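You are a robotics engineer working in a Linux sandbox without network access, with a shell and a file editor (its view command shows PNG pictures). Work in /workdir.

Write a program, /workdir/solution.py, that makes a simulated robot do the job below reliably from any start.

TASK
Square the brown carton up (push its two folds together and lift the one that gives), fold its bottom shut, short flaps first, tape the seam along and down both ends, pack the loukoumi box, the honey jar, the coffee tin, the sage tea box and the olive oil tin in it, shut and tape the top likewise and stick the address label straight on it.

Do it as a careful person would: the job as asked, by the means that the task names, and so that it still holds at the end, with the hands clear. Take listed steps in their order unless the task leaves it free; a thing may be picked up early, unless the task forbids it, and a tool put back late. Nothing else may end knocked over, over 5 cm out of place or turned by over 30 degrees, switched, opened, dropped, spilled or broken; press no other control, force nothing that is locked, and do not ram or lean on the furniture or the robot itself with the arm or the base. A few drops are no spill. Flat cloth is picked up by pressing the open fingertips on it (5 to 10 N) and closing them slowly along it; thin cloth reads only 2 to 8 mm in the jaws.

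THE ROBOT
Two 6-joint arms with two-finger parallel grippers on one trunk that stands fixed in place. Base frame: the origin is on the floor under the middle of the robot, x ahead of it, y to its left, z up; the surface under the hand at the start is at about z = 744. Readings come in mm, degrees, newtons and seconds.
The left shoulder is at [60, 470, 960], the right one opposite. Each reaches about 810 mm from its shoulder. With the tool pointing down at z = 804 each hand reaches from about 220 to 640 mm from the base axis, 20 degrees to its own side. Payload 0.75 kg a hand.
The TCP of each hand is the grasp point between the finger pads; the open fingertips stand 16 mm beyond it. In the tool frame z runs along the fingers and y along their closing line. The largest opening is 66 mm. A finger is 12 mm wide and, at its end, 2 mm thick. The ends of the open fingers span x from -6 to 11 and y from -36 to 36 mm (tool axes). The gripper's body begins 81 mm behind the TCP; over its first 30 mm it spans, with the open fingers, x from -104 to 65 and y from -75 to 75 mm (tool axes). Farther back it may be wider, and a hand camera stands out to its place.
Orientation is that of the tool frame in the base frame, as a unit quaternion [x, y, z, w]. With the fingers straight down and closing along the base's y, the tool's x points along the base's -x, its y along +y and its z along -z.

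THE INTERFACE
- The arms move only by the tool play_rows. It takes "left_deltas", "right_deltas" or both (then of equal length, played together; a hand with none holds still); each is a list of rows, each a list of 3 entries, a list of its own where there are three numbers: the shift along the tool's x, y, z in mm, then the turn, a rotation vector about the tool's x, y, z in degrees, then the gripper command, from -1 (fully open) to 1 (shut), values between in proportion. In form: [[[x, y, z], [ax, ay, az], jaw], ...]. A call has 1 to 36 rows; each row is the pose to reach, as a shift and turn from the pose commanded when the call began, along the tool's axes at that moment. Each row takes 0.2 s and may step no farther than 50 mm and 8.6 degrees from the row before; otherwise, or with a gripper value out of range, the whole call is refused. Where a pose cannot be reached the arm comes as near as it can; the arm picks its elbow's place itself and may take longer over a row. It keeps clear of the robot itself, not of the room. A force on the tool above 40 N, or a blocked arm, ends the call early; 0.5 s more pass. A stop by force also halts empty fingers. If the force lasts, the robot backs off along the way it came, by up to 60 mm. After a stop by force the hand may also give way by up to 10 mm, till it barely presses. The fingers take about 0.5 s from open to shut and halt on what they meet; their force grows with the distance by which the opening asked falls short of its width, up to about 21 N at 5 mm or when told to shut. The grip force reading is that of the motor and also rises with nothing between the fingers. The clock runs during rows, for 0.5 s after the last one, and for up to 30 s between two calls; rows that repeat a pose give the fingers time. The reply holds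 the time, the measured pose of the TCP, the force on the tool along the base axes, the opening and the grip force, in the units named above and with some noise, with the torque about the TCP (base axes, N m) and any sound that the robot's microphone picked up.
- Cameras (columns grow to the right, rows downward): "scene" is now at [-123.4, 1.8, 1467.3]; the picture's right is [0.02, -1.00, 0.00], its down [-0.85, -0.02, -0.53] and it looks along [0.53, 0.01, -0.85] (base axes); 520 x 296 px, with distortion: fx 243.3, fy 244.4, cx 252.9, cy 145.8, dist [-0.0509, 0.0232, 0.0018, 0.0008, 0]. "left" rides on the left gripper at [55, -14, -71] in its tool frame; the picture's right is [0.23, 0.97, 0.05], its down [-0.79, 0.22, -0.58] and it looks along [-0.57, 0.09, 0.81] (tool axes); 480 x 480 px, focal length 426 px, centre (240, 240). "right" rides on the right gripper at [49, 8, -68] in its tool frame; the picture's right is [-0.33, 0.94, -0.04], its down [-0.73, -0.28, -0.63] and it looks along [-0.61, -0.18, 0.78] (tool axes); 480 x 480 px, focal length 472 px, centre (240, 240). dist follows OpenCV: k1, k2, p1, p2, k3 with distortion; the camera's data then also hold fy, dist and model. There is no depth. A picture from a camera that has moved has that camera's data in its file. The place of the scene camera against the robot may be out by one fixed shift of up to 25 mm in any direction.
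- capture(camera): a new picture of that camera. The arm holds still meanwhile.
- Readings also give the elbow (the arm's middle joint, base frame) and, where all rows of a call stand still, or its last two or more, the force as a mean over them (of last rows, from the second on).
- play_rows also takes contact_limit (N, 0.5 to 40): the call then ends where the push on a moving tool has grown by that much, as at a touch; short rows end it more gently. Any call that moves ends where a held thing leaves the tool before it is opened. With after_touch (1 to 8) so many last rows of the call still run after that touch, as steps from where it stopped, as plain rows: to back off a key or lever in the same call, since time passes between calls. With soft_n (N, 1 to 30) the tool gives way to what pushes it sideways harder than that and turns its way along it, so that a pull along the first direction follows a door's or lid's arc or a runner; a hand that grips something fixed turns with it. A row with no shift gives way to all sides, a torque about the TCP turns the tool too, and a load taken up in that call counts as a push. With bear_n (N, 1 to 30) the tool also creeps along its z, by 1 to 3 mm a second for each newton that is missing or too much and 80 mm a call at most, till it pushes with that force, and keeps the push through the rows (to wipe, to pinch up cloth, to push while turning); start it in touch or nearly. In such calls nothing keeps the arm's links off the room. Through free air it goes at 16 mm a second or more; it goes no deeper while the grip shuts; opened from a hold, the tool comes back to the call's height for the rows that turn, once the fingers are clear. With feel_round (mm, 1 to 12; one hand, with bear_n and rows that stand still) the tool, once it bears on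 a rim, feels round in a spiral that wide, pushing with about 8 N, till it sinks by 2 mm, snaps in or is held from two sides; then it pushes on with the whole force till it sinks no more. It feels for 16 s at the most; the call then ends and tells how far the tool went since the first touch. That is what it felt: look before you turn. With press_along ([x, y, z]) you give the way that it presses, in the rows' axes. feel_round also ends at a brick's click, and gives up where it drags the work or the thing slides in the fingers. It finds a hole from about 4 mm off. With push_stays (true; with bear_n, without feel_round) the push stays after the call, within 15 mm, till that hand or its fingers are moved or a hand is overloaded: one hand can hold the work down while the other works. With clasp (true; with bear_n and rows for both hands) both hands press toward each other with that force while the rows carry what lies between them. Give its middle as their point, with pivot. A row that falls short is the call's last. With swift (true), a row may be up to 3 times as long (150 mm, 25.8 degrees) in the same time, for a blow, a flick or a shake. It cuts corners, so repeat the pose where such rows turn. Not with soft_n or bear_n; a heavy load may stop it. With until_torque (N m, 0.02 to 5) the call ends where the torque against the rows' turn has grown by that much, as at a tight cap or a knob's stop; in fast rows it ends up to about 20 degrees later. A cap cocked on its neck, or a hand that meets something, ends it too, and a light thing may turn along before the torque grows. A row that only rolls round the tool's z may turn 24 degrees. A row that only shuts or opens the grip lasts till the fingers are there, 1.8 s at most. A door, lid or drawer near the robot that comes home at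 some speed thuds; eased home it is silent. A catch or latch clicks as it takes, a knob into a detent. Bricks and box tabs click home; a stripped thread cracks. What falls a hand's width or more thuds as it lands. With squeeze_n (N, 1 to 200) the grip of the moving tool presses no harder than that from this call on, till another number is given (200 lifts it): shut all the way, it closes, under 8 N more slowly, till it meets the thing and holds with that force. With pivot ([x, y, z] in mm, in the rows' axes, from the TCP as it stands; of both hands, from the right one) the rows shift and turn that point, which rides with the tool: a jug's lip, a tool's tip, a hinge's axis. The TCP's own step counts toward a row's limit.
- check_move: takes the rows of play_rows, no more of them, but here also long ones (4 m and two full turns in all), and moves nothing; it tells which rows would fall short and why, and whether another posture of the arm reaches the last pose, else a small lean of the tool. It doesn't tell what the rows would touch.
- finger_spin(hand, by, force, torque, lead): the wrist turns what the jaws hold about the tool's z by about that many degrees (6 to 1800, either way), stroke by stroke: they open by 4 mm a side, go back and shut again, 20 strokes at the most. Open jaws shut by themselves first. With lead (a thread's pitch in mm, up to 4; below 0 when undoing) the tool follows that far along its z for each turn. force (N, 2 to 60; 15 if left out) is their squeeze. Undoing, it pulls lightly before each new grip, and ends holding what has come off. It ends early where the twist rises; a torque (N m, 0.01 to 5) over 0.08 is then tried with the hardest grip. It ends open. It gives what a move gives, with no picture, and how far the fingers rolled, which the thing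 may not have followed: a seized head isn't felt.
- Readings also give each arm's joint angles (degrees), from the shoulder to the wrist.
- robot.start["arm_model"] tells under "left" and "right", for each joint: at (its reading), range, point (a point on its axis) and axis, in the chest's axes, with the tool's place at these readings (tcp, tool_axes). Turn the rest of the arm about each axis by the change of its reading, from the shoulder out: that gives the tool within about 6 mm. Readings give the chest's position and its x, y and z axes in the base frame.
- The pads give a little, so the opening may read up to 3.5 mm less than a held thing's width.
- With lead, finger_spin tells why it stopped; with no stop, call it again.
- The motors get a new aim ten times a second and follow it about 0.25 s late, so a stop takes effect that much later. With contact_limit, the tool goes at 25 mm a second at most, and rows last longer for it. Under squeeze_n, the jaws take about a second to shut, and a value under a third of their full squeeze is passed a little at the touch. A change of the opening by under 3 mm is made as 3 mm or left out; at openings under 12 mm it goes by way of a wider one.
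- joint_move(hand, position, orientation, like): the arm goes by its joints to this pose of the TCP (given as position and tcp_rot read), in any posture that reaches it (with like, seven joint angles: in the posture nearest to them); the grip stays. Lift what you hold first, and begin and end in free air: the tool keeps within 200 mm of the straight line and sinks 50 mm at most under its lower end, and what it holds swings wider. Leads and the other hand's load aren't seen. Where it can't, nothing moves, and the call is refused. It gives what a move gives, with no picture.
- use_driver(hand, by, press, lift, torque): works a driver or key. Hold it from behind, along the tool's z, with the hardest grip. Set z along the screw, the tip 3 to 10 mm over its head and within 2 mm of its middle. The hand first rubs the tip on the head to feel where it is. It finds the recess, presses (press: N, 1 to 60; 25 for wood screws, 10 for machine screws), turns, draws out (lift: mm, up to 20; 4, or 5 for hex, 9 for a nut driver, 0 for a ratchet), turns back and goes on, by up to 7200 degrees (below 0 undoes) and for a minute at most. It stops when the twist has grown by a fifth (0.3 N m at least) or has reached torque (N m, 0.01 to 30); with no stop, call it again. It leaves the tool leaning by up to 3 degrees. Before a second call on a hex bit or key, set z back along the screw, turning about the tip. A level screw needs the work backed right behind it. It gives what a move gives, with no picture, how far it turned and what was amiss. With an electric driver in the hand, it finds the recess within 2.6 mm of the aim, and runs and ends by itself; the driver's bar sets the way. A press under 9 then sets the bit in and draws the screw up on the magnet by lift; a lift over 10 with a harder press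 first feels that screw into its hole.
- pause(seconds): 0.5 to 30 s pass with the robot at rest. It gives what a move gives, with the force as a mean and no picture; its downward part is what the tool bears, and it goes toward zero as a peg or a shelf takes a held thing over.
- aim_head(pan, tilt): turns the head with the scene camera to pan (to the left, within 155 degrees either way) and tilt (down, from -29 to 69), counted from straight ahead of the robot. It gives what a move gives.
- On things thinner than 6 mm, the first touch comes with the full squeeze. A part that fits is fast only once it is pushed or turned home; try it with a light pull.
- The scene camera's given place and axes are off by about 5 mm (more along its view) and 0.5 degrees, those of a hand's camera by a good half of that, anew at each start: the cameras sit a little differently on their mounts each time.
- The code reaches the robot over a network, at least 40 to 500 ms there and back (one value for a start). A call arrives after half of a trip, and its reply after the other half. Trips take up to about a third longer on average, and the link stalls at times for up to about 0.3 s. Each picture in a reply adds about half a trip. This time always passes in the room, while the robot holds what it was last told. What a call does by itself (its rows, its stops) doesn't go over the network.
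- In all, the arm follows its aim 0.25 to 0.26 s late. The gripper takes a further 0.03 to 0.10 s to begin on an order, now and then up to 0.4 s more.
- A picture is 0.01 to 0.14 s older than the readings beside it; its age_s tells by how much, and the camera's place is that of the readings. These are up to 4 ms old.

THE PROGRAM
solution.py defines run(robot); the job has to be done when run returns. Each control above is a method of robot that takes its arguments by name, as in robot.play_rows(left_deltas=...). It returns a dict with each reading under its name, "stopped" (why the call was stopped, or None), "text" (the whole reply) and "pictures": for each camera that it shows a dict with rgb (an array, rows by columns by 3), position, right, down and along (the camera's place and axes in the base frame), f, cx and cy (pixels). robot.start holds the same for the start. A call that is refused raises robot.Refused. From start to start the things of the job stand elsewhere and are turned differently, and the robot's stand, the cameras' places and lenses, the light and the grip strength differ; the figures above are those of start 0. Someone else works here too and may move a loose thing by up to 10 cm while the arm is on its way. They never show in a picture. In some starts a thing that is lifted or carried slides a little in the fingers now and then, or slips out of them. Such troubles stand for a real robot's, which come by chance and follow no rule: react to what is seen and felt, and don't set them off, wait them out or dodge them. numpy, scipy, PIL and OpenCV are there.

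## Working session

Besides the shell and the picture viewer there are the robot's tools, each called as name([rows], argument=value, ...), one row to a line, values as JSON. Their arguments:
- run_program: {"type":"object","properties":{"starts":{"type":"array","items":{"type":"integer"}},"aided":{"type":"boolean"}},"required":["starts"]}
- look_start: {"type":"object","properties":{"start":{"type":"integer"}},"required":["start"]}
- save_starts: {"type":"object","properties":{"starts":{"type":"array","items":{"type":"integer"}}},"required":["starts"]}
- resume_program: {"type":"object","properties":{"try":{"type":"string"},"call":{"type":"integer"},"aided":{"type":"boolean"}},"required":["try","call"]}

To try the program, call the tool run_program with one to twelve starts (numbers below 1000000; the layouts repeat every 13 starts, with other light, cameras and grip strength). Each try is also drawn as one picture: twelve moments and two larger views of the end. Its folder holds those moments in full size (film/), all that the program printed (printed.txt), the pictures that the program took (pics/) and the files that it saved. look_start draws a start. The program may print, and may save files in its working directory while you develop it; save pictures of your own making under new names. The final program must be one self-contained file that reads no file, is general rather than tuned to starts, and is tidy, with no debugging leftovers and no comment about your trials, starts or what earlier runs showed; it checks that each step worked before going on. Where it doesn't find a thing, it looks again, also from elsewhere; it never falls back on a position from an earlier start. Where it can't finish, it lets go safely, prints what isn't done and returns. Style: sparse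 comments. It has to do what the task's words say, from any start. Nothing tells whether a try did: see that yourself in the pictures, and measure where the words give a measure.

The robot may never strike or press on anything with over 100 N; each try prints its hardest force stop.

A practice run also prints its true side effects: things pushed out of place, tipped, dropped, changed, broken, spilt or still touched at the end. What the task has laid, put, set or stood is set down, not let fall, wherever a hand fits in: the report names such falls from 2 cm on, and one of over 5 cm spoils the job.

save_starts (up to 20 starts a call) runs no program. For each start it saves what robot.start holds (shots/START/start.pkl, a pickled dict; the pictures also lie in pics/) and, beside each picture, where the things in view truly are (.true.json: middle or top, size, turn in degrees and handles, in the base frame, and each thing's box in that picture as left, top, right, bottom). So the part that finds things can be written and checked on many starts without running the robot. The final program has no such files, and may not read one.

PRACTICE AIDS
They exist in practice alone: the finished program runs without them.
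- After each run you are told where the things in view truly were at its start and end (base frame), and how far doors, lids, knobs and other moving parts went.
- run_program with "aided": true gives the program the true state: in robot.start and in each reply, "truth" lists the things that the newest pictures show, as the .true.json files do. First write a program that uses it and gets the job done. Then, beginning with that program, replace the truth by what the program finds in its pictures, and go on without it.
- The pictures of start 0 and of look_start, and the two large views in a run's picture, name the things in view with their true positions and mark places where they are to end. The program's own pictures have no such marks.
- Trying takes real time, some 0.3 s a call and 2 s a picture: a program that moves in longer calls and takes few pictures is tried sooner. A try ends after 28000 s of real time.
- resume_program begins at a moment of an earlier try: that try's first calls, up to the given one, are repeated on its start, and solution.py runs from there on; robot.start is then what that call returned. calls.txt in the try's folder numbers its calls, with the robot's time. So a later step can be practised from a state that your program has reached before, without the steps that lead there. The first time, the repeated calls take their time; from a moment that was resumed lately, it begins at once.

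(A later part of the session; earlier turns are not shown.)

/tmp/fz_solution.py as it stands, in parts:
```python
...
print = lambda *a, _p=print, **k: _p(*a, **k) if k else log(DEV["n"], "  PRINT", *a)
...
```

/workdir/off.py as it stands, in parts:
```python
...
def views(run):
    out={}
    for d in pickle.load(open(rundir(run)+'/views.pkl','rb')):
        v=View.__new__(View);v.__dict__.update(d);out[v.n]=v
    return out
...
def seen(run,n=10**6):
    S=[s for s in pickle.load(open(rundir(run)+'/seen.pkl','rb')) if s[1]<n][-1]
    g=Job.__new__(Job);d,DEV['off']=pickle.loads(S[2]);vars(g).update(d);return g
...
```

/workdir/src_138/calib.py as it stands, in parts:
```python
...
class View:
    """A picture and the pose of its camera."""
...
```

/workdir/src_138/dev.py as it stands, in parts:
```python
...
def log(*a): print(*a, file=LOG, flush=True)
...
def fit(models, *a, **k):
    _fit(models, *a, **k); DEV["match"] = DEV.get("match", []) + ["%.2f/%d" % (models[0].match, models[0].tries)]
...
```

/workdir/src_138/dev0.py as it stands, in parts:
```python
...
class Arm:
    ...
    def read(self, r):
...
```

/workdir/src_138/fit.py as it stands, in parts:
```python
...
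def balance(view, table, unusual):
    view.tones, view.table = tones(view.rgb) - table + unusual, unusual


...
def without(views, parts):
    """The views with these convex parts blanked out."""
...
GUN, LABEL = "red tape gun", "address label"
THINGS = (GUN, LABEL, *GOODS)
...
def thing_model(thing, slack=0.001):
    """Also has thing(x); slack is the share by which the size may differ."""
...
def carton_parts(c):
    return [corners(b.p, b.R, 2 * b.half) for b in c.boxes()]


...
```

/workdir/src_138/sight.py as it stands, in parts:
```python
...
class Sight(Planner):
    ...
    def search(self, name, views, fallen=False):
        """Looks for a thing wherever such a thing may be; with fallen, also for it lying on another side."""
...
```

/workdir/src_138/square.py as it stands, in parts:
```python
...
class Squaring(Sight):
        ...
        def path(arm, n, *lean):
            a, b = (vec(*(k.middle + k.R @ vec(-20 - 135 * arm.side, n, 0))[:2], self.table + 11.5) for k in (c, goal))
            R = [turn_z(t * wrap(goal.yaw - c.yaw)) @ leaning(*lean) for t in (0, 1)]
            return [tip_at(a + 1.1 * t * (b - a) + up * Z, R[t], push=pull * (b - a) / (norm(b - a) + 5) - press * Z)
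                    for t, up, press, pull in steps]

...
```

View /workdir/runs/138_start220/film.png

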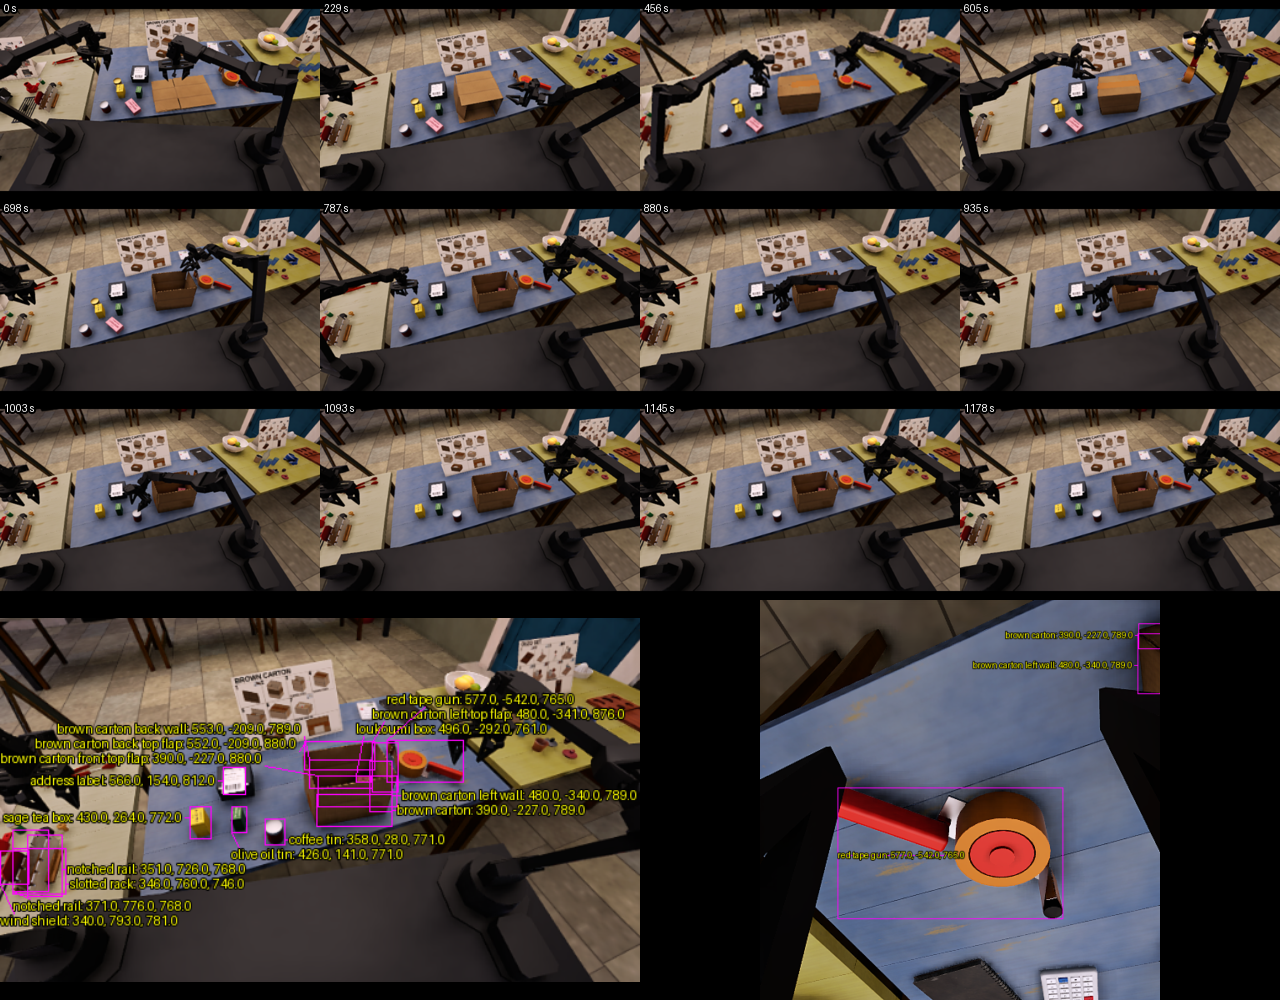

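```bash
cd /workdir && cat off.py; cat pick.py; cat src/fit.py; ls runs/138_start220/pics/*right.png | tail -16
```

```text
import pickle,sys,os,glob
from sheet import rundir
from mont import mont
for f in ('kin','calib','motion','plan','carton','fit','sight','square','turn','pack','shut','tape','label','job'): exec(open(f'/workdir/src/{f}.py').read())
np.set_printoptions(precision=1,suppress=True,linewidth=190)
def views(run):
    out={}
    for d in pickle.load(open(rundir(run)+'/views.pkl','rb')):
        v=View.__new__(View);v.__dict__.update(d);out[v.n]=v
    return out
def ortho(v,o,e1,e2,r1,r2,s=3,grid=20):
    A,B=np.meshgrid(np.arange(r1[0],r1[1],1/s),np.arange(r2[1],r2[0],-1/s))
    u=v.project(o+A.reshape(-1,1)*e1+B.reshape(-1,1)*e2).astype(np.float32).reshape(*A.shape,2)
    im=cv2.remap(v.rgb[:,:,::-1],u,None,cv2.INTER_CUBIC);im=(255*(im/255.)**.7).astype(np.uint8);g=im.copy()
    for k in range(-1000,1000,grid):
        x=int((k-r1[0])*s);y=int((r2[1]-k)*s)
        cv2.line(g,(x,0),(x,9999),(0,255,0),1);cv2.line(g,(0,y),(9999,y),(0,255,0),1)
    im=cv2.addWeighted(im,.75,g,.25,0)
    for k in range(-1000,1000,grid):
        cv2.putText(im,str(k),(int((k-r1[0])*s),10),0,.35,(0,255,255));cv2.putText(im,str(k),(0,int((r2[1]-k)*s)),0,.35,(0,255,255))
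    return im
import json
def shot(st):
    S=pickle.load(open(f'/workdir/shots/{st}/start.pkl','rb'));TR={}
    for f in glob.glob(f'/workdir/shots/{st}/pics/*.true.json'):
        d=json.load(open(f))
        for t in (d if isinstance(d,list) else d['things']): TR[t['name']]=t
    return S,TR
def cal(s):
    d=pickle.load(open(f'/workdir/cal/{s}.pkl','rb'));V=[]
    for k in d['V']:
        v=View.__new__(View);v.__dict__.update(k);v.told=(v.p,v.R);v.maps={};V.append(v)
    d['V']=V;return d
def crop(v,m,size=240,reach=4,paint=False,pad=1.25):
    P=m.points(m.x);W,n=outline(v,m.shape(m.x),m.covered)
    if len(n)<8: return None
    u=W@v.project(P);c=(u.min(0)+u.max(0))/2;w=np.ptp(u,axis=0).max()*pad+10;k=size/w
    A=np.array([[k,0,size/2-k*c[0]],[0,k,size/2-k*c[1]]])
    src=(255*(v.rgb[:,:,::-1]/255.)**.75).astype(np.uint8) if not paint else np.dstack([(painted(v,m.paints)*255).astype(np.uint8)]*3)
    src=src.copy();src[~v.free]=src[~v.free]//2+np.uint8([60,0,60])
    im=cv2.warpAffine(src,A,(size,size),flags=cv2.INTER_CUBIC)
    for p in u: cv2.circle(im,tuple((p*k+A[:,2]).round().astype(int)),1,(0,255,0),-1)
    for p in edges(v,m,reach)[2]: cv2.circle(im,tuple((p*k+A[:,2]).round().astype(int)),0,(0,0,255),-1)
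    cv2.putText(im,str(getattr(v,'n',''))+(v.hand or 's')[0],(2,12),0,.45,(0,255,255));return im
class NoRobot:
    class Refused(Exception): pass
    def __init__(s,st): s.start=shot(st)[0]
def stock(s,cls=None):
    d=cal(s);V=d['V'];g=(cls or Sight)(NoRobot(s));g.table=744.;g.cameras=Cameras(d['trims'],d['cov']);return (g,V,d['TR'],*g.take_stock(V))
def job(s):
    g=Job.__new__(Job);vars(g).update(pickle.load(open(f'/workdir/cal/g{s}.pkl','rb')));return g
WHY=[]
def why(g=None):
    """explain failures of choose"""
    old=Planner.choose
    def new(s,arm,options,boxes=(),width=None,*a,**k):
        try: return old(s,arm,options,boxes,width,*a,**k)
        except Trouble as e:
            if not options: raise
            p,R=np.array([[w.p for w in o] for o in options]),np.array([[w.R for w in o] for o in options]);q=postures(arm.name,p-arm.trim[6:9],R);q=q.reshape(-1,*q.shape[2:])
            m=margin(q-arm.trim[:6]).min(-1);ok=(m>2.5)&(np.abs(q[...,4]).min(-1)>8)&(np.abs(np.diff(q,axis=1)).max((1,2),initial=0)<75)
            if not ok.any(): qq=q[m.argmax()];mm=np.minimum(qq-LIMITS[:,0],LIMITS[:,1]-qq);WHY.append((arm.name[0],'lim',round(m.max()),*map(int,np.unravel_index(mm.argmin(),mm.shape))));raise
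            best=None
            for qq in q[ok][:60]:
                worst=[]
                for i,x in enumerate(qq):
                    c,r,l=arm_balls(arm,x,arm.width if width is None else width)
                    bs=boxes[i] if len(boxes) and isinstance(boxes[0],list) else boxes
                    for n,b in [('platform',PLATFORM)]+[(n,b) for n,v in s.room.items() for b in v]+list(enumerate(bs)):
                        d=np.where(l>b.touch,distance(c,[b])-r,999);worst.append((round(d.min()),i,str(n),int(d.argmin())))
                    d=np.where(l>30,c[:,2]-r-s.table,999);worst.append((round(d.min()),i,'table',int(d.argmin())))
                best=max(best or min(worst),min(worst))
            WHY.append((arm.name[0],best[2][:4],best[0],best[1],best[3]));raise
    Planner.choose=new
DEV={}
_d=open('/workdir/src/dev.py').read()
exec(_d[_d.index('def ff('):_d.index('_call, _look')]+_d[_d.index('NAMES ='):_d.index('_fit = fit')])

def tr(f):
    WHY.clear()
    try: f();return 'ok'
    except Trouble as e: return ' / '.join(ff2(max([w for w in WHY if w[0]==h],key=lambda w:w[2])) for h in 'lr' if any(w[0]==h for w in WHY)) or str(e)
def ff2(w): return ' '.join(map(str,w))
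def state(d,n=None):
    d=f'/tmp/dry{d}' if isinstance(d,int) else rundir(d);S=pickle.load(open(d+'/states.pkl','rb'));g=Job.__new__(Job);v,DEV['off']=pickle.loads(S[max(S) if n is None else n]);vars(g).update(v);return g
def seen(run,n=10**6):
    S=[s for s in pickle.load(open(rundir(run)+'/seen.pkl','rb')) if s[1]<n][-1]
    g=Job.__new__(Job);d,DEV['off']=pickle.loads(S[2]);vars(g).update(d);return g
Job.debug=Job.spy=lambda *a:None
#!/usr/bin/env python3
"""pick.py RUN cols scale n1 n2 ... : chosen pictures"""
import sys,cv2,numpy as np,pickle,os
from mont import mont
from sheet import rundir
V=pickle.load(open(rundir(sys.argv[1])+'/views.pkl','rb'));ims=[]
for n in map(int,sys.argv[4:]):
    v=V[n] if n<0 else min(V,key=lambda v:abs(v['n']-n));im=v['rgb'][:,:,::-1];c=v['hand'] or 'scene'
    if v['hand']: im=np.rot90(im,int(np.round(np.degrees(np.arctan2(v['R'][2,0],-v['R'][2,1]))/90))).copy()
    else:
        q=(np.array([400,-150,850])-v['p'])@v['R'];u=q[:2]/q[2]*v['focal']+v['centre'];w=int(v['focal'][0]*float(os.environ.get('Z',0.75)))
        im=cv2.resize(cv2.getRectSubPix(im.copy(),(w,w),tuple(u)),(480,480),interpolation=cv2.INTER_CUBIC)
    im=(255*(im/255.)**0.75).astype(np.uint8);cv2.putText(im,str(v['n'])+c[0],(3,26),0,1,(0,255,255),2);ims.append(im)
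mont(ims,'/workdir/v/a.png',int(sys.argv[2]),float(sys.argv[3]))


# ---------------------------------------------------------------- fitting shapes to pictures

# Log red/green, log blue/green and log brightness, counted from a usual table's: means, then spreads.
PAINTS = {"table": (0, 0, -.1, .045, .05, .3), "brown": (.38, -.55, 0, .075, .14, .5),
          "orange": (.62, -.95, .1, .09, .26, .5), "red": (1.1, -.15, -.2, .24, .2, .6),
          "pink": (.5, -.03, .3, .12, .075, .5), "gold": (.23, -.55, .4, .06, .2, .3),
          "yellow": (.27, -1.3, .3, .08, .2, .5), "green": (-.3, -.5, -.6, .15, .2, .6),
          "white": (.11, -.11, .55, .045, .06, .2), "glare": (.03, -.1, .68, .05, .09, .1),
          "maroon": (.65, -.05, -.9, .16, .11, .3), "steel": (.13, -.11, .2, .035, .075, .22)}


def tones(rgb):
    r, g, b = np.moveaxis(np.log(cv2.GaussianBlur(rgb.astype(np.float32), (0, 0), 0.6) + 25), 2, 0)
    return np.dstack([r - g, b - g, np.maximum(np.maximum(r, g), b)])


def table_tint(views, places):
    """The table's tones, and by how much they are unusual beside those of white things."""
    every = [tones(v.rgb) * v.free[..., None] for v in views]
    seen = np.vstack([pick(t, v.project(places)) for t, v in zip(every, views)])
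    seen = seen[seen[:, 2] > 4.3]
    cool = seen[:, 1] - seen[:, 0]
    table = np.median(seen[cool > np.percentile(cool, 80) - 0.12], 0)
    seen = np.vstack([t[v.rgb.max(2) < 250] for t, v in zip(every, views)])
    pale = seen[(np.abs(seen[:, :2] - (0.03, -0.06)) < 0.15).all(1)] - table
    white = pale[(pale[:, 2] > 0.1) & (pale[:, 0] - pale[:, 1] > 0.12)]
    unusual = vec(0.15, -0.18, 0) - np.median(white, 0) if len(white) > 500 else np.zeros(3)
    return table, np.float32(unusual * (0.7, 0.6, 0))


def balance(view, table, unusual):
    view.tones, view.table = tones(view.rgb) - table + unusual, unusual


def painted(view, paints):
    """For each pixel, how likely it has one of these paints."""
    def unlike(paint):
        mean, spread = np.float32(PAINTS[paint]).reshape(2, 3)
        off = view.tones - mean - (paint == "table") * view.table
        lost = cut * np.maximum(np.minimum(-off[..., 0], 0.35 - off[..., 2]), 0)
        return (((off + lost[..., None] * np.float32([1, 0, 1])) / spread) ** 2).sum(2)

    if paints not in view.maps:
        cut = view.rgb[..., 0] > 249    # over-exposed red is truly brighter
        rival = 10 if "table" in paints else np.minimum(unlike("table"), 10)
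        view.maps[paints] = 0.5 + 0.5 * np.tanh((rival - np.min([unlike(p) for p in paints], 0)) / 4)
        view.maps[paints][(view.rgb.min(2) > 249) & ("glare" in paints)] = 1
    return view.maps[paints]


def pick(image, pixels):
    """The image's values at an array of pixels; zero outside."""
    flat = np.clip(pixels, -9, 9999).reshape(-1, 1, 2).astype(np.float32)
    parts = [cv2.remap(image.astype(np.float32, copy=False), flat[k:k + 30000], None, cv2.INTER_LINEAR)
             for k in range(0, len(flat), 30000)]
    return np.concatenate(parts).reshape(*pixels.shape[:-1], *image.shape[2:])


def corners(p, R, size, sides=4):
    """The corners of a box or, with more sides, of a cylinder."""
    a = (np.arange(2 * sides) + 0.5) * 360 / sides
    ring = np.column_stack([cosd(a), sind(a)]) * (2 ** 0.5 if sides == 4 else 1.01)
    return p + (np.column_stack([ring, np.repeat([-1, 1], sides)]) * np.asarray(size) / 2) @ R.T


class Model:
    """shape(x) gives the corners of convex parts; x is expected within spread of its first value."""

    covered = False    # whether the last part is unpainted and in front of the others

    def __init__(self, shape, x, spread, *paints):
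        self.shape, self.paints, self.spread = shape, paints, vec(*spread)
        self.x, self.mean = vec(*x), vec(*x)
        self.hits = self.tries = 0

    @property
    def match(self):
        return self.hits / (self.tries + 3)

    def points(self, x):
        return np.vstack(self.shape(x))


def outline(view, parts, covered=False):
    """Places on the outline, as weights of the corners, and their outward normals."""
    mask, first, spans, pixels = np.zeros(view.free.shape, np.uint8), 0, [], view.project(np.vstack(parts))
    for part in parts:
        u = pixels[first:first + len(part)]
        if ((part - view.p) @ view.R[:, 2]).min() > 25:
            cover = covered and part is parts[-1]
            hull = cv2.convexHull(u.astype(np.float32), clockwise=cover, returnPoints=False)[:, 0]
            cv2.fillConvexPoly(mask, u[hull].round().astype(np.int32), 1 - cover)
            ends = np.r_[0, np.cumsum(np.linalg.norm(u[np.roll(hull, -1)] - u[hull], axis=1))]
            at = np.interp(np.arange(1, ends[-1], 6 if view.hand else 1.5), ends, np.arange(len(ends)))
            k = at.astype(int)
            spans += zip(first + hull[k], first + np.roll(hull, -1)[k], at - k)
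        first += len(part)
    if not spans:
        return np.zeros((0, first)), np.zeros((0, 2))
    i, j, t = map(np.array, zip(*spans))
    way = pixels[j] - pixels[i]
    at, normal = pixels[i] + t[:, None] * way, way[:, ::-1] * [1, -1] / np.linalg.norm(way, axis=1, keepdims=True)
    outside, inside = pick(mask, at + 2 * normal), pick(mask, at - 2 * normal)
    ok = (outside < 0.2) & (inside >= 0.8 * covered) & (pick(view.free, at) > 0.99)
    every = np.eye(first)
    return every[i[ok]] * (1 - t[ok, None]) + every[j[ok]] * t[ok, None], normal[ok]


def edges(view, model, reach):
    """Where the paint ends, within reach (mm) of the outline: corner weights, normals, pixels, places tried."""
    parts = model.shape(model.x)
    weights, normal = outline(view, parts, model.covered)
    if not len(normal):
        return weights, normal, normal, 0
    points = np.vstack(parts)
    at = weights @ view.project(points)
    n = int(np.clip(reach * view.focal[0] / norm(points.mean(0) - view.p), 2, 60)) + 4
    steps, rows = np.arange(-n, n + 1.0), np.arange(len(at))
    line = at[:, None] + steps[:, None] * normal[:, None]
    paint, free = pick(painted(view, model.paints), line), pick(view.free, line)
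    drop = cv2.filter2D(paint, -1, np.float32([[1, 1, 1, 0, -1, -1, -1]]) / 3) * cv2.erode(free, np.ones((1, 7)))
    run = np.cumsum((paint - 0.35) * free, 1)
    beyond = (np.maximum.accumulate(run[:, ::-1], 1)[:, ::-1] - run) / n
    best = 4 + (drop * (1 - 0.4 * (steps / n) ** 2) - 2 * beyond)[:, 4:-4].argmax(1)
    near = pick(view.rgb, line[rows[:, None], best[:, None] + np.arange(-4, 5)])
    slope = np.maximum(np.einsum("nkc,nc->nk", near[:, :-2] - near[:, 2:], near[:, 1] - near[:, -2]), 0)
    peak = 1 + slope[:, 1:-1].argmax(1)
    a, b, c = (slope[rows, peak + k] for k in (-1, 0, 1))
    offset = steps[best] + peak - 3 + np.clip((c - a) / np.maximum(4 * b - 2 * a - 2 * c, 1), -1, 1)
    ok = (drop - beyond)[rows, best] > 0.42
    return weights[ok], normal[ok], (at + offset[:, None] * normal)[ok], len(at)


def fit(models, views, reaches=(14, 10, 7, 5, 3, 3), cameras=None):
    """Fits the models' outlines; cameras, if given, is refined along with them."""
    sizes = np.cumsum([0] + [len(m.x) for m in models])
    own = sizes[-1]
    for reach in reaches:
        H = np.diag(np.r_[np.concatenate([m.spread ** -2 for m in models]), np.zeros(len(cameras.x) if cameras else 0)])
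        g = np.r_[np.concatenate([(m.x - m.mean) / m.spread ** 2 for m in models]), np.zeros(len(H) - own)]
        if cameras:
            H[own:, own:], g[own:] = cameras.sure, cameras.sure @ (cameras.x - cameras.mean)
        nudged = [cameras.nudged(v) if cameras else ([], []) for v in views]
        for m, first in zip(models, sizes):
            points = m.points(m.x)
            moved = np.array([m.points(m.x + 0.01 * e) for e in np.eye(len(m.x))])
            m.hits = m.tries = 0
            for v, (columns, others) in zip(views, nudged):
                weights, normal, seen, tries = edges(v, m, reach)
                u = v.project(points)
                r = ((weights @ u - seen) * normal).sum(1)
                rates = np.array([*v.project(moved.reshape(-1, 3)).reshape(len(m.x), -1, 2),
                                  *[o.project(points) for o in others]]) - u
                J = 100 * ((weights @ rates) * normal).sum(2)
                zoom = v.focal[0] / np.linalg.norm(weights @ points - v.p, axis=1)
                trust = (0.5 if v.hand else 2) / (1 if cameras else 1 + zoom ** 3)
                w = trust / (1 + (r / (0.5 + 0.25 * reach * zoom)) ** 2)
                k = np.r_[first:first + len(m.x), own + np.array(columns, int)]
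                H[np.ix_(k, k)] += (J * w) @ J.T
                g[k] += (J * w) @ r
                m.hits, m.tries = m.hits + (np.abs(r) < 0.7 + 1.5 * zoom).sum(), m.tries + tries
        step = -np.linalg.solve(H, g)
        for m, first in zip(models, sizes):
            m.x = m.x + step[first:first + len(m.x)]
        if cameras:
            cameras.x = cameras.x + step[own:]
            cameras.place(views)


def likely_places(model, views, xs, ys, turns):
    """Values of x, which begins with place and yaw, at which the model has more of its paint than around."""
    shifts, shares = grid(xs, ys), []
    for turn in turns:
        parts = model.shape(model.x + turn * (np.arange(len(model.x)) == 2))
        inner = np.vstack([p.mean(0) + k * (p[::1 + len(p) // 9] - p.mean(0)) for p in parts
                           for k in ((0.7,) if np.ptp(p, axis=0).max() < 350 else (0.3, 0.6, 0.8, 0.93))])
        places = (np.column_stack([shifts, np.zeros(len(shifts))])[:, None] + inner).reshape(-1, 3)
        yes, count = 0, 0.5 * len(inner)
        for v in views:
            u = v.project(places).reshape(len(shifts), -1, 2)
            yes = yes + pick(v.free * painted(v, model.paints), u).sum(1) * (1 if v.hand else 2)
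            count = count + pick(0.3 + 0.7 * v.free, u).sum(1) * (1 if v.hand else 2)
        shares.append(yes / count)
    share = np.max(shares, 0).reshape(len(xs), -1).astype(np.float32)
    span = int(1.5 * np.ptp(inner[:, :2], axis=0).max() / (xs[1] - xs[0])) | 1
    merit = (share - 0.7 * cv2.morphologyEx(share, cv2.MORPH_OPEN, np.ones((span, span)))).ravel()
    while merit.max() > 0.05:
        k = merit.argmax()
        merit[np.linalg.norm(shifts - shifts[k], axis=1) < 35] = 0
        yield model.x + np.r_[shifts[k], turns[np.argmax(shares, 0)[k]], np.zeros(len(model.x) - 3)]


def find(model, views, xs, ys, turns=(0,), spins=(0,), reaches=(26, 20, 14, 10, 7, 5, 3)):
    """Fits the model at the likeliest places, in each of the spins, till its outline is there."""
    best = copy(model)
    for _, x in zip(range(8), likely_places(model, views, xs, ys, turns)):
        for spin in spins:
            m = copy(model)
            m.x = m.mean = x + spin * (np.arange(len(x)) == 2)
            fit([m], views, reaches)
            best = max(best, m, key=lambda k: k.match - 0.002 * norm((k.x - k.mean) / k.spread) ** 2)
        if best.match > 0.55:
            break
    return best


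def without(views, parts):
    """The views with these convex parts blanked out."""
    views = [copy(v) for v in views]
    for v in views:
        mask = np.zeros(v.free.shape, np.uint8)
        for part in parts:
            if ((part - v.p) @ v.R[:, 2]).min() > 10:
                cv2.fillConvexPoly(mask, cv2.convexHull(v.project(part).round().astype(np.int32)), 1)
        v.free = v.free & (cv2.dilate(mask, np.ones((3, 3))) == 0)
    return views


class Cameras:
    """Both arms' trims, then the scene camera's shift and turn."""

    def __init__(self, trims, covariance):
        self.x = self.mean = np.r_[trims.ravel(), np.zeros(6)]
        self.sure = np.diag(np.r_[np.tile(SPREAD, 2), [15.0] * 3, [0.5] * 3] ** -2)
        self.sure[:-6, :-6] = 0.7 * self.sure[:-6, :-6] + 0.3 * np.linalg.inv(covariance)

    def columns(self, hand):
        n = len(SPREAD)
        return np.arange(*{"left": (0, n), "right": (n, 2 * n), None: (2 * n, 2 * n + 6)}[hand])

    def place(self, views):
        for v in views:
            v.place(self.x[self.columns(v.hand)])

    def nudged(self, view):
        k = self.columns(view.hand)
        return k, [copy(view).place(self.x[k] + 0.01 * e) for e in np.eye(len(k))]


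# Usual size and paints.
GOODS = {"loukoumi box": ((100, 52, 33), "pink"),
         "honey jar": ((53, 53, 64), "gold", "orange"),
         "coffee tin": ((55, 55, 72), "red", "maroon", "steel", "white", "glare"),
         "sage tea box": ((62, 42, 70), "yellow"),
         "olive oil tin": ((52, 34, 72), "green")}
GUN, LABEL = "red tape gun", "address label"
THINGS = (GUN, LABEL, *GOODS)
# In the gun's own axes: toward the nose, toward the roll's side and up, from the table under its middle.
HANDLE, ROLLER, NOSE = vec(-92, -16.5, 29), vec(138, -52, 29), vec(151, -52, 0)
GUN_PLATE = vec(*[(*at, z) for at in ((-37, -35), (-37, 22), (62, 20), (147, -47), (142, -60)) for z in (0, 4)])
GUN_TAPE = vec(*[(*at, z) for at in ((80, -5), (147, -57)) for z in (5, 53)])
GUN_BLOCKS = [((35, 5), (112, 120, 58)), ((115, -40), (80, 55, 58)), ((-88, -16.5), (134, 26, 34))]
GUN_BALLS = [(138, -52, 15, 14), (138, -52, 43, 14), (35, 8.5, 29, 56), (95, -30, 29, 30), (-40, -16.5, 29, 18)]
GUN_RESTS = {0: 0, 180: 4, -90: 21, 90: 7.5}    # by how much its nose points up when it lies rolled so far
USUAL_HANG = (-5, 2, 4, 0)
FRINGE = 1.7    # by which things are larger than their paint


def gun_parts(p, R):
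    return [corners(p + R @ vec(35, 8.5, 29), R, (108, 108, 48), 24),
            corners(p + R @ vec(-90, -16.5, 29), R, (125, 20, 27))]


def gun_axes(gun):
    return turn_z(gun.yaw) @ turn_y(-GUN_RESTS[gun.toppled]) @ rot(X, gun.toppled)


def hanging(across, along, swing, droop=0):
    """The gun's origin and axes in those of the tool that holds it."""
    R = expm(vec(droop, swing, 0)) @ np.column_stack([Z, Y, -X])
    return vec(across, 0, along) - R @ HANDLE, R


def thing_model(thing, slack=0.001):
    """Also has thing(x); slack is the share by which the size may differ."""
    def moved(x):
        size = x[[3, 3 if thing.round else 4, 5]]
        if thing.name not in GOODS:
            return thing.at((*x[:2], thing.p[2] + x[5] - thing.size[2]), x[2])
        return Thing(thing.name, (*x[:2], thing.p[2] + (x[5] - thing.size[2]) / 2), 0 if thing.round else x[2], size,
                     thing.toppled)

    def shape(x):
        t = moved(x)
        if t.name == GUN:
            R = gun_axes(t)
            p = t.p - 29 * R[:, 2]
            return gun_parts(p, R) + [p + part @ R.T for part in (GUN_PLATE, GUN_TAPE) if t.toppled]
        if t.toppled and t.name in CYLINDERS:
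            return [corners(t.p, turn_z(t.yaw) @ turn_y(90), t.size[::-1] - FRINGE, 20)]
        return [corners(t.p, turn_z(t.yaw), t.size - FRINGE * (t.name in GOODS), 20 if t.round else 4)]

    spread = slack * (thing.size if thing.name in GOODS else np.full(3, 60))
    paints = {GUN: ("orange", "red"), LABEL: ("white", "glare")}.get(thing.name) or GOODS[thing.name][1:]
    if thing.name == GUN and thing.toppled:
        paints += ("white", "glare")
    model = Model(shape, [*thing.p[:2], thing.yaw, *thing.size], [30, 30, 30, *spread], *paints)
    model.thing = moved
    return model


def leaflet_model(table):
    def shape(x):
        R = turn_z(x[2]) @ turn_y(29)
        return [corners(vec(*x[:2], table) + 151 * R[:, 2], R, (2, 420, 302))]

    return Model(shape, [0, 0, 0], [40, 40, 20], "white")


def carton_parts(c):
    return [corners(b.p, b.R, 2 * b.half) for b in c.boxes()]


def carton_model(c, opening, flaps=(0.1,) * 4, height=0.02):
    """Also has carton(x); opening and flaps are how far these may differ from c."""
    def carton(x):
        k = c.but({(wall, HEAD): x[5 + wall] for wall in range(4)}, x[4])
        return k.moved(k.middle + x[[0, 1, 3]], turn_z(x[2]))

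    model = Model(lambda x: carton_parts(carton(x)), [0, 0, 0, 0, c.opening, *c.head],
                  [30, 30, 15, height, opening, *flaps], "brown")
    model.carton = carton
    return model
runs/138_start220/pics/309_right.png
runs/138_start220/pics/322_right.png
runs/138_start220/pics/324_right.png
runs/138_start220/pics/345_right.png
runs/138_start220/pics/378_right.png
runs/138_start220/pics/405_right.png
runs/138_start220/pics/413_right.png
runs/138_start220/pics/428_right.png
runs/138_start220/pics/438_right.png
runs/138_start220/pics/454_right.png
runs/138_start220/pics/463_right.png
runs/138_start220/pics/478_right.png
runs/138_start220/pics/486_right.png
runs/138_start220/pics/500_right.png
runs/138_start220/pics/508_right.png
runs/138_start220/pics/522_right.png
```

View /workdir/runs/138_start220/pics/522_right.png

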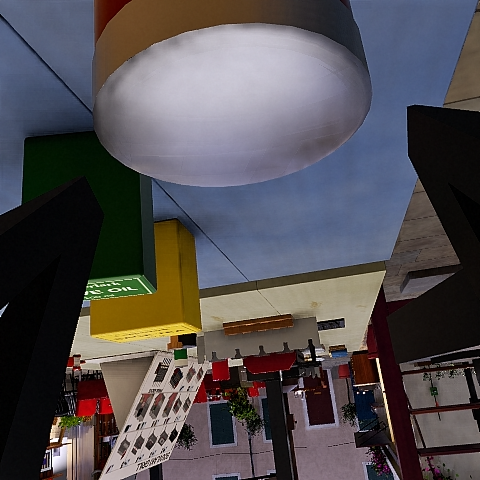

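```bash
cd /workdir && sed -n 1,60p src/calib.py; cat runs/138_start220/pics/522_right.json; grep -n "conf" src/dev.py; ls runs/138_start220/pics/*.png | head -32 | xargs -n1 basename | tr '\n' ' '; grep -h '^ conf' runs/1[01]*/log.txt runs/12*/log.txt 2>/dev/null | wc -l; ls runs/121_* -d; ls runs/121_start17*/ | head -20
```

```text
# ---------------------------------------------------------------- calibration

# Joint zeros, shoulder shift, bending of three joints, camera shift and camera turn.
SPREAD = vec(1, .5, .6, 2.5, 1.5, 3, 2.5, 2.5, 2, .15, .25, .25, 2, 2, 3, .25, .25, .25)


def joint_error(trim, weight):
    return trim[:6] + np.r_[0, 0, trim[9:12], 0] * weight


class View:
    """A picture and the pose of its camera."""

    def __init__(self, picture, arm=None):
        self.rgb = np.ascontiguousarray(picture["rgb"], np.uint8)
        self.focal = vec(picture["f"], picture.get("fy", picture["f"]))
        self.centre = vec(picture["cx"], picture["cy"]) - 0.5
        self.dist = picture.get("dist")
        self.p = vec(*picture["position"])
        self.R = Rotation.from_matrix(np.column_stack([picture[k] for k in ("right", "down", "along")])).as_matrix()
        self.free = np.ones(self.rgb.shape[:2], bool)
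        self.hand, self.told = arm and arm.name, (self.p, self.R)
        self.tones, self.maps = None, {}
        if arm:
            self.q, self.weight = arm.q.copy(), own_weight(arm.name, arm.q)
            _, _, p, R = chain(arm.name, arm.q)
            self.mount = arm.mount
            gap = np.r_[self.p - self.R @ self.mount[1].T @ self.mount[0] - p, logm(self.R @ self.mount[1].T @ R.T)]
            self.q += joint_step(arm.name, arm.q, gap)
            self.place(arm.trim)

    def place(self, trim):
        if not self.hand:
            self.p, self.R = self.told[0] + trim[:3], expm(trim[3:]) @ self.told[1]
            return self
        _, _, p, R = chain(self.hand, self.q + joint_error(trim, self.weight))
        self.p = p + trim[6:9] + R @ (self.mount[0] + trim[12:15])
        self.R = R @ expm(trim[15:18]) @ self.mount[1]
        return self

    def project(self, points):
        q = (np.atleast_2d(points) - self.p) @ self.R
        u = q[:, :2] / np.maximum(q[:, 2:], 1.0)
        if self.dist is not None:
            k1, k2, p1, p2 = self.dist[:4]
            a, b = np.clip(u, -2, 2).T
            r = a * a + b * b
            k = 1 + k1 * r + k2 * r * r
            u = np.column_stack([a * k + 2 * p1 * a * b + p2 * (r + 2 * a * a),
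                                 b * k + 2 * p2 * a * b + p1 * (r + 2 * b * b)])
        return u * self.focal + self.centre

    def ray(self, pixel):
        return unit(self.R @ np.r_[(pixel - self.centre) / self.focal, 1])


def joint_step(hand, q, gap):
    scale = vec(1, 1, 1, 2, 2, 2)
{"position": [368.0, -60.5, 862.8], "right": [-0.9574, 0.1557, 0.2432], "down": [0.2751, 0.2356, 0.9321], "along": [0.0879, 0.9593, -0.2684], "f": 467.9, "cx": 240.0, "cy": 240.0, "age_s": 0.051}90:def after_confirm(g, r, arm, th, *a):
91:    t = fresh().get(th.name); log("   conf", DEV["n"], r is not None and ff(r), ms(), t and "true " + ff(mine(t["centre"]) - th.p))
116:    for k in ("see_carton", "see_thing", "see_gun", "confirm", "check_carton", "check_thing"): setattr(Sight, k, getattr(Rehearsal, k))
137:    for k, f in dict(see_carton=after_carton, find_carton=after_carton, see_thing=after_thing, confirm=after_confirm, see_gun=after_gun).items(): wrapped(Sight, k, f)
000_left.png 000_right.png 000_scene.png 008_left.png 011_left.png 014_left.png 016_left.png 019_left.png 021_left.png 024_left.png 027_left.png 030_left.png 033_left.png 037_left.png 039_left.png 043_right.png 047_right.png 050_right.png 053_right.png 055_right.png 058_right.png 061_right.png 064_right.png 068_right.png 071_right.png 073_right.png 075_right.png 078_scene.png 085_scene.png 099_scene.png 100_left.png 101_right.png 0
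runs/121_start161
runs/121_start163
runs/121_start164
runs/121_start165
runs/121_start166
runs/121_start167
runs/121_start169
runs/121_start64ls: cannot access 'runs/121_start17*/': No such file or directory
```

```bash
cd /workdir && cat lg; sed -n 60,178p src/dev.py | cut -c1-220; ls runs/*/views.pkl | wc -l; ls runs/*/views.pkl | tail -50 | cut -d/ -f2 | tr '\n' ' '; df -h . | tail -1
```

```text
#!/bin/bash
cd /workdir; d=$(python3 -c "from sheet import rundir;print(rundir('${1:-last}'))"); sed -E 's/\. /  /g; s/\.\]/]/g; s/ +/ /g; s/\[ /[/g' $d/log.txt
def fit(models, *a, **k):
    _fit(models, *a, **k); DEV["match"] = DEV.get("match", []) + ["%.2f/%d" % (models[0].match, models[0].tries)]
def state(g): return pickle.dumps(({k: v for k, v in vars(g).items() if k != "robot"} | dict(sights=[]), DEV["off"]))
def real(g): return not isinstance(g, Rehearsal)
def wrapped(cls, name, after=None, keep=False):
    old = getattr(cls, name)
    def new(g, *a, **k):
        if not real(g): return old(g, *a, **k)
        n = DEV["n"]
        if keep:
            STATES.setdefault(n, state(g)); log(f"== {n} {name} {' '.join(x if isinstance(x, str) else ff(x) for x in a if isinstance(x, (str, int, float, np.ndarray)))} {time.time() - DEV['t0']:.0f}s")
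        else: SEEN.append((name, n, state(g), pickle.dumps(a))); DEV["match"] = []
        r = None
        try:
            r = old(g, *a, **k); return r
        except Trouble as e:
            DEV.get("last") is e or log(DEV["n"], "  TROUBLE", name, e); DEV["last"] = e; raise
        finally:
            if after: after(g, r, *a)
    setattr(cls, name, new)
def ms(): m = DEV["match"]; return " ".join(m[:1] + sorted(m[1:])[-1:])
def after_survey(g, r):
    k = [k for k in g.things if k in TRUTH]
    if len(k) > 2:
        m, w = np.array([TRUTH[n]["centre"] for n in k]), np.array([g.things[n].p for n in k])
        R = turn_z(logm(Rotation.align_vectors((w - w.mean(0)) * [1, 1, 0], (m - m.mean(0)) * [1, 1, 0])[0].as_matrix())[2])
        DEV["off"] = R, w.mean(0) - R @ m.mean(0); log("   found", len(k), "off", ff((w - m).mean(0)), "worst", ff(np.abs(w - m @ R.T - DEV["off"][1]).max(0)), "C", diff(g.carton, true_carton(g.carton, TRUTH)))
def after_carton(g, r, *a): log("   C", DEV["n"], tell(g.carton), ms(), "err", diff(g.carton, true_carton(g.carton)))
def after_thing(g, r, name):
    t = fresh().get(name); log("   T", DEV["n"], name, r and ff(r.p), r and r.toppled and "toppled %s y%.0f" % (ff(r.size), r.yaw) or "", ms(), t and r and "err " + ff(r.p - mine(t["centre"])) + " tilt %s" % t["tilt"])
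def after_confirm(g, r, arm, th, *a):
    t = fresh().get(th.name); log("   conf", DEV["n"], r is not None and ff(r), ms(), t and "true " + ff(mine(t["centre"]) - th.p))
def true_roller(g):
    t = fresh().get(GUN)
    if not t: return None
    R = g.right; c, h = R.R.T @ (mine(t['centre']) - R.p), R.R.T @ (mine(t['handles'][0]) - R.p)
    u = unit((c - h) * [1, 0, 1]); G = np.column_stack([u, Y, np.cross(u, Y)])
    return h - G @ vec(-96, -16.5, 29) + G @ ROLLER
def after_gun(g, r):
    t = true_roller(g); log("   G", DEV["n"], ff(g.gun[0] + g.gun[1] @ ROLLER), ms(), t is not None and "true " + ff(t))
def spy(g):
    if DRY or not TRUTH or not SPY: return
    g.look(); k = true_carton(g.carton); s = tell(k); t = fresh().get(GUN)
    if g.gun and k and t:
        cc, h = mine(t['centre']), mine(t['handles'][0]); a, n = k.R[:, 0], k.R[:, 2]
        r = rot(n, -18.3) @ unit(cc - h) * 236.5 + h - k.middle - 64.5 * Z; u = rot(n, -10) @ unit(cc - h)
        s += ' roller s %.0f z %.0f o %.0f lean %.0f' % (r @ a, r[2], r @ n, np.degrees(np.arctan2(-u @ a, -u[2])))
    elif k: s += " tips " + " | ".join(ff((a.tip - k.middle) @ k.R) for a in g.arms)
    log("   spy", DEV["n"], s, "F", ff(g.left.force), "|", ff(g.right.force))
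def inside(g, *a):
    if not DRY and TRUTH: g.look()
    c = true_carton(g.carton) or g.carton
    log("   in", *[f"{k[:3]}({ff(((mine(t['centre']) - c.middle) @ c.R)[[0, 2]])}) y{wrap(t['yaw'] - c.yaw, 180):.0f} t{t['tilt']:.0f} z{t['foot_top_z'][0] - g.table:.0f}" for k, t in fresh().items() if k in GOODS and no
Job.spy, SPY, Job.debug = spy, True, lambda g, *a: real(g) and log("   dbg", *[x if isinstance(x, str) else ff(x) for x in a])
if DRY:
    expect = lambda h, w: h or w.startswith(("missed", "the ")) or (_ for _ in ()).throw(Trouble(w))
    for k in ("see_carton", "see_thing", "see_gun", "confirm", "check_carton", "check_thing"): setattr(Sight, k, getattr(Rehearsal, k))
    Taping.check_strip = Rehearsal.check_strip; Labelling.see_label = Rehearsal.see_label; Sight.find_carton = Rehearsal.see_carton
    def dry_survey(g):
        seed = os.environ.get("FUZZ")
        if not seed: vars(g).update(pickle.load(open(f"/workdir/cal/g{os.environ['ST']}.pkl", "rb")))
        else:
            r = np.random.default_rng(int(seed)); F = open("/workdir/cal/fuzz.txt").read().split(); f = F[int(seed) % len(F)]
            v = pickle.loads(pickle.load(open(f, "rb"))[61])[0]; w = pickle.loads(pickle.load(open(r.choice(F), "rb"))[61])[0]
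            vars(g).update(v, left=w["left"], right=w["right"], arms=w["arms"])
            name = r.choice([*GOODS, *GOODS, GUN]); t = g.things[name]; del g.room[name]
            for _ in range(200):
                p = t.p + r.uniform(70, 100) * turn_z(r.uniform(0, 360))[:, 0]
                if min(g.room_at(p), distance(p, g.carton.boxes())) > min(t.size[0], 220) / 2 + 15: break
            else: p = t.p
            g.note(t.at(p, t.yaw + r.uniform(-20, 20) * (not t.round))); log("FUZZ", f.split("/")[-2], name, ff(t.p[:2]), "to", ff(p[:2]))
            for a in g.arms: g.robot.put(a.name, *a.sent, np.insert(a.q, 2, 0).tolist())
        for a in g.arms:
            if a.sent is None: a.read(g.robot.start); a.adrift, a.sent = True, a.told
        [g.park(a) for a in g.arms]
    Sight.survey = dry_survey
else:
    for k, f in dict(see_carton=after_carton, find_carton=after_carton, see_thing=after_thing, confirm=after_confirm, see_gun=after_gun).items(): wrapped(Sight, k, f)
for k, f in dict(survey=after_survey, drag=None, unfold=None, lock=None, stand_up=None, lay_over=None, slide=None, pack=inside, bring_near=None, stand_again=None, draw_out=None, fold_left_flap=None,
                 fold_flaps=None, square_up=None, at_best_spot=None, shut=None, tape_other_end=None, fill=None, address=None, lay_strip=None, take_label=None, lay_label=None, seek=None, let_go=None).items(): wrapped(Job,
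_choose, _travel = Planner.choose, Planner.travel
def dev_choose(self, arm, options, *a, **k):
    w, q = _choose(self, arm, options, *a, **k); z = w[-1].R[:, 2]
    if real(self): DEV[tuple(q[0])] = ("   chose", arm.name[0], options.index(w), "of", len(options), "score %.1f gap %.1f" % self.rating, "tilt %.0f toward %.0f" % (np.degrees(np.arccos(min(1, -z[2]))), heading(z)), q[-
    return w, q
def dev_travel(self, arm, goal, *a, **k):
    if tuple(goal) in DEV: log(*DEV.pop(tuple(goal)))
    _travel(self, arm, goal, *a, **k)
Planner.choose, Planner.travel = dev_choose, dev_travel
_play = Rig.play
def dev_play(self, rows, options):
    n = DEV.get("slow")
    if not n or sys._getframe(1).f_code.co_name == "travel": return _play(self, rows, options)
    for k in range(0, len(next(iter(rows.values()))) - 1, n):
        _play(self, {a: r[k:k + n + 1] for a, r in rows.items()}, options); spy(self)
        for a in DEV.get("cams", ""): self.look(self.left if a == "l" else self.right)
Rig.play = dev_play
import sys, types
for _k in (Arm, Way, Box, Carton, Thing, Cameras):
    _k.__module__ = "off"; setattr(sys.modules.setdefault("off", types.ModuleType("off")), _k.__name__, _k)
def restore(robot, run, call):
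    d = glob.glob(f"/workdir/runs/{run}")[0]; g = Job.__new__(Job); g.gun_home = None
    STATES.update({k: v for k, v in pickle.load(open(d + "/states.pkl", "rb")).items() if k <= call})
    v, DEV["off"] = pickle.loads(STATES[call]); vars(g).update(v, robot=robot); DEV["n"] = DEV["moved"] = call
    for a in g.arms:
        if DRY: robot.put(a.name, *a.sent, np.insert(a.q, 2, 0).tolist())
        else: a.read(robot.start)
        if a.sent is None: a.adrift, a.sent = True, a.told
    if "tints" not in v: g.tints = {h: (b, np.zeros(3, np.float32)) for h, b in g.blue.items()}
    TRUTH["x"] = dict(n=-1)
    return g
print = lambda *a, _p=print, **k: _p(*a, **k) if k else log(DEV["n"], "  PRINT", *a)
def run(robot):
    try:
        g = main(robot)
        STATES[DEV["n"]] = state(g); log(f"== {DEV['n']} end {time.time() - DEV['t0']:.0f}s")
    except Exception:
        e = traceback.format_exc().split("\n"); log("FAIL " + " > ".join(k for k in (l.split(" in ")[-1] for l in e if l.startswith("  File")) if k not in "run main <lambda> new at_best_spot dev_play dev_check move_both 
    for k, v in dict(rec=REC, views=VIEWS, states=STATES, seen=SEEN).items(): pickle.dump(v, open(k + ".pkl", "wb"))
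206
115_start187 115_start188 115_start189 115_start190 115_start191 115_start192 115_start194 116_start188 117_start188 119_start160 119_start188 119_start193 119_start195 119_start196 119_start197 119_start198 119_start199 120_start197 121_start161 121_start163 121_start164 121_start165 121_start166 121_start167 121_start169 121_start64 122_start169 123_start169 124_start165 124_start166 124_start169 124_start197 124_start66 124_start68 124_start71 124_start72 127_start202 127_start204 127_start205 127_start209 128_start209 129_start209 130_start209 131_start209 132_start209 133_start209 134_start209 135_start209 136_start209 137_start209 /dev/vda        252G   28G   54G  35% /
```

```bash
cd /workdir && for f in runs/{9,10,11,12}[0-9]_*/printed.txt runs/09*/printed.txt; do grep -H -e '^ *conf' -e '== .*pack_at' -e '== .*lay_label' -e '== .*tape' $f; done 2>/dev/null | awk '{if($0~/==/){split($0,a,"== ");s=a[2]}else print $0, "|", s}' > /tmp/confs.txt; wc -l /tmp/confs.txt; python3 - <<'E'
import re
L=[]
for l in open('/tmp/confs.txt'):
    m=re.search(r'(\d\.\d\d)/(\d+)',l)
    if m: L.append((float(m[1]),l.strip().replace('/printed.txt','').replace('runs/','')))
L.sort()
for a,l in L[:45]: print(l[:150])
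E
```

```text
0 /tmp/confs.txt
```

```bash
cd /workdir && cat > cdata.py <<'E'
from off import *
import off,re
out=[]
for f in sorted(glob.glob('runs/*/views.pkl')):
    d=os.path.dirname(f)
    if int(os.path.basename(d)[:3])<95: continue
    try:
        S=pickle.load(open(d+'/seen.pkl','rb'));V={v['n']:v for v in pickle.load(open(f,'rb'))};log=open(d+'/log.txt').read()
    except Exception as e: print(d,e);continue
    for name,n,st,a in S:
        if name!='confirm' or n+1 not in V: continue
        try: a=pickle.loads(a);g=pickle.loads(st)[0]
        except Exception as e: print(d,e);break
        th=a[1]
        if th.name==GUN: continue
        m=re.search(rf'conf {n+1} (.*)',log)
        v={k:x for k,x in V[n+1].items() if k not in('tones','maps')}
        out.append(dict(run=d[5:],n=n+1,thing=th,view=v,tint=g['tints'][v['hand']],carton=g['carton'],log=m and m[1],slack=a[2:]))
pickle.dump(out,open('/tmp/cdata.pkl','wb'));print(len(out))
E
time python3 cdata.py 2>&1 | tail -5; cat > ctest.py <<'E'
from off import *
D=pickle.load(open('/tmp/cdata.pkl','rb'))
def mk(d):
    v=View.__new__(View);v.__dict__.update(d['view']);v.maps={};balance(v,*d['tint']);return v
if __name__=='__main__':
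  R=[]
  for i,d in enumerate(D):
    v=mk(d);th=d['thing'];m=thing_model(th);m.spread[:3]=6
    fit([m],without([v],carton_parts(d['carton'])),(14,10,6,4,3))
    R.append((m.match,m.tries,i,th.name,d['run'],d['n'],d['log']))
  for name in THINGS:
    x=np.array([r[0] for r in R if r[3]==name]);
    if len(x): print(name,len(x),100*np.percentile(x,[0,2,5,10,25,50,90]))
  for r in sorted(R)[:45]: print('%.2f'%r[0],*r[1:])
E
time python3 ctest.py
```

```text
Traceback (most recent call last):
  File "/workdir/cdata.py", line 18, in <module>
    out.append(dict(run=d[5:],n=n+1,thing=th,view=v,tint=g['tints'][v['hand']],carton=g['carton'],log=m and m[1],slack=a[2:]))
                                                         ~^^^^^^^^^
KeyError: 'tints'
real	0m1.210s
user	0m0.602s
sys	0m0.236s
Traceback (most recent call last):
  File "/workdir/ctest.py", line 2, in <module>
    D=pickle.load(open('/tmp/cdata.pkl','rb'))
                  ~~~~^^^^^^^^^^^^^^^^^^^^^^^
FileNotFoundError: [Errno 2] No such file or directory: '/tmp/cdata.pkl'

real	0m0.390s
user	0m0.537s
sys	0m0.024s
```

```bash
cd /workdir && sed -i "s/tint=g\['tints'\]\[v\['hand'\]\]/tint=g['tints'][v['hand']] if 'tints' in g else (g['blue'][v['hand']],np.zeros(3,np.float32))/; s/<95: continue/<80: continue/" cdata.py && time python3 cdata.py 2>&1 | tail -5; time python3 ctest.py
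```

```text
Traceback (most recent call last):
  File "/workdir/cdata.py", line 10, in <module>
    for name,n,st,a in S:
        ^^^^^^^^^^^
ValueError: not enough values to unpack (expected 4, got 3)
real	0m0.385s
user	0m0.469s
sys	0m0.048s
Traceback (most recent call last):
  File "/workdir/ctest.py", line 2, in <module>
    D=pickle.load(open('/tmp/cdata.pkl','rb'))
                  ~~~~^^^^^^^^^^^^^^^^^^^^^^^
FileNotFoundError: [Errno 2] No such file or directory: '/tmp/cdata.pkl'

real	0m0.316s
user	0m0.442s
sys	0m0.032s
```

```bash
cd /workdir && sed -i "s/for name,n,st,a in S:/for name,n,st,a in [s for s in S if len(s)==4]:/" cdata.py && time python3 cdata.py 2>&1 | tail -5; time python3 ctest.py
```

```text
706
real	0m48.838s
user	0m3.470s
sys	0m3.683s
Traceback (most recent call last):
  File "/workdir/ctest.py", line 9, in <module>
    fit([m],without([v],carton_parts(d['carton'])),(14,10,6,4,3))
    ~~~^^^^^^^^^^^^^^^^^^^^^^^^^^^^^^^^^^^^^^^^^^^^^^^^^^^^^^^^^^
  File "<string>", line 147, in fit
  File "<string>", line 83, in points
  File "<string>", line 286, in shape
  File "<string>", line 283, in moved
AttributeError: 'Thing' object has no attribute 'toppled'

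real	0m0.828s
user	0m0.699s
sys	0m0.281s
```

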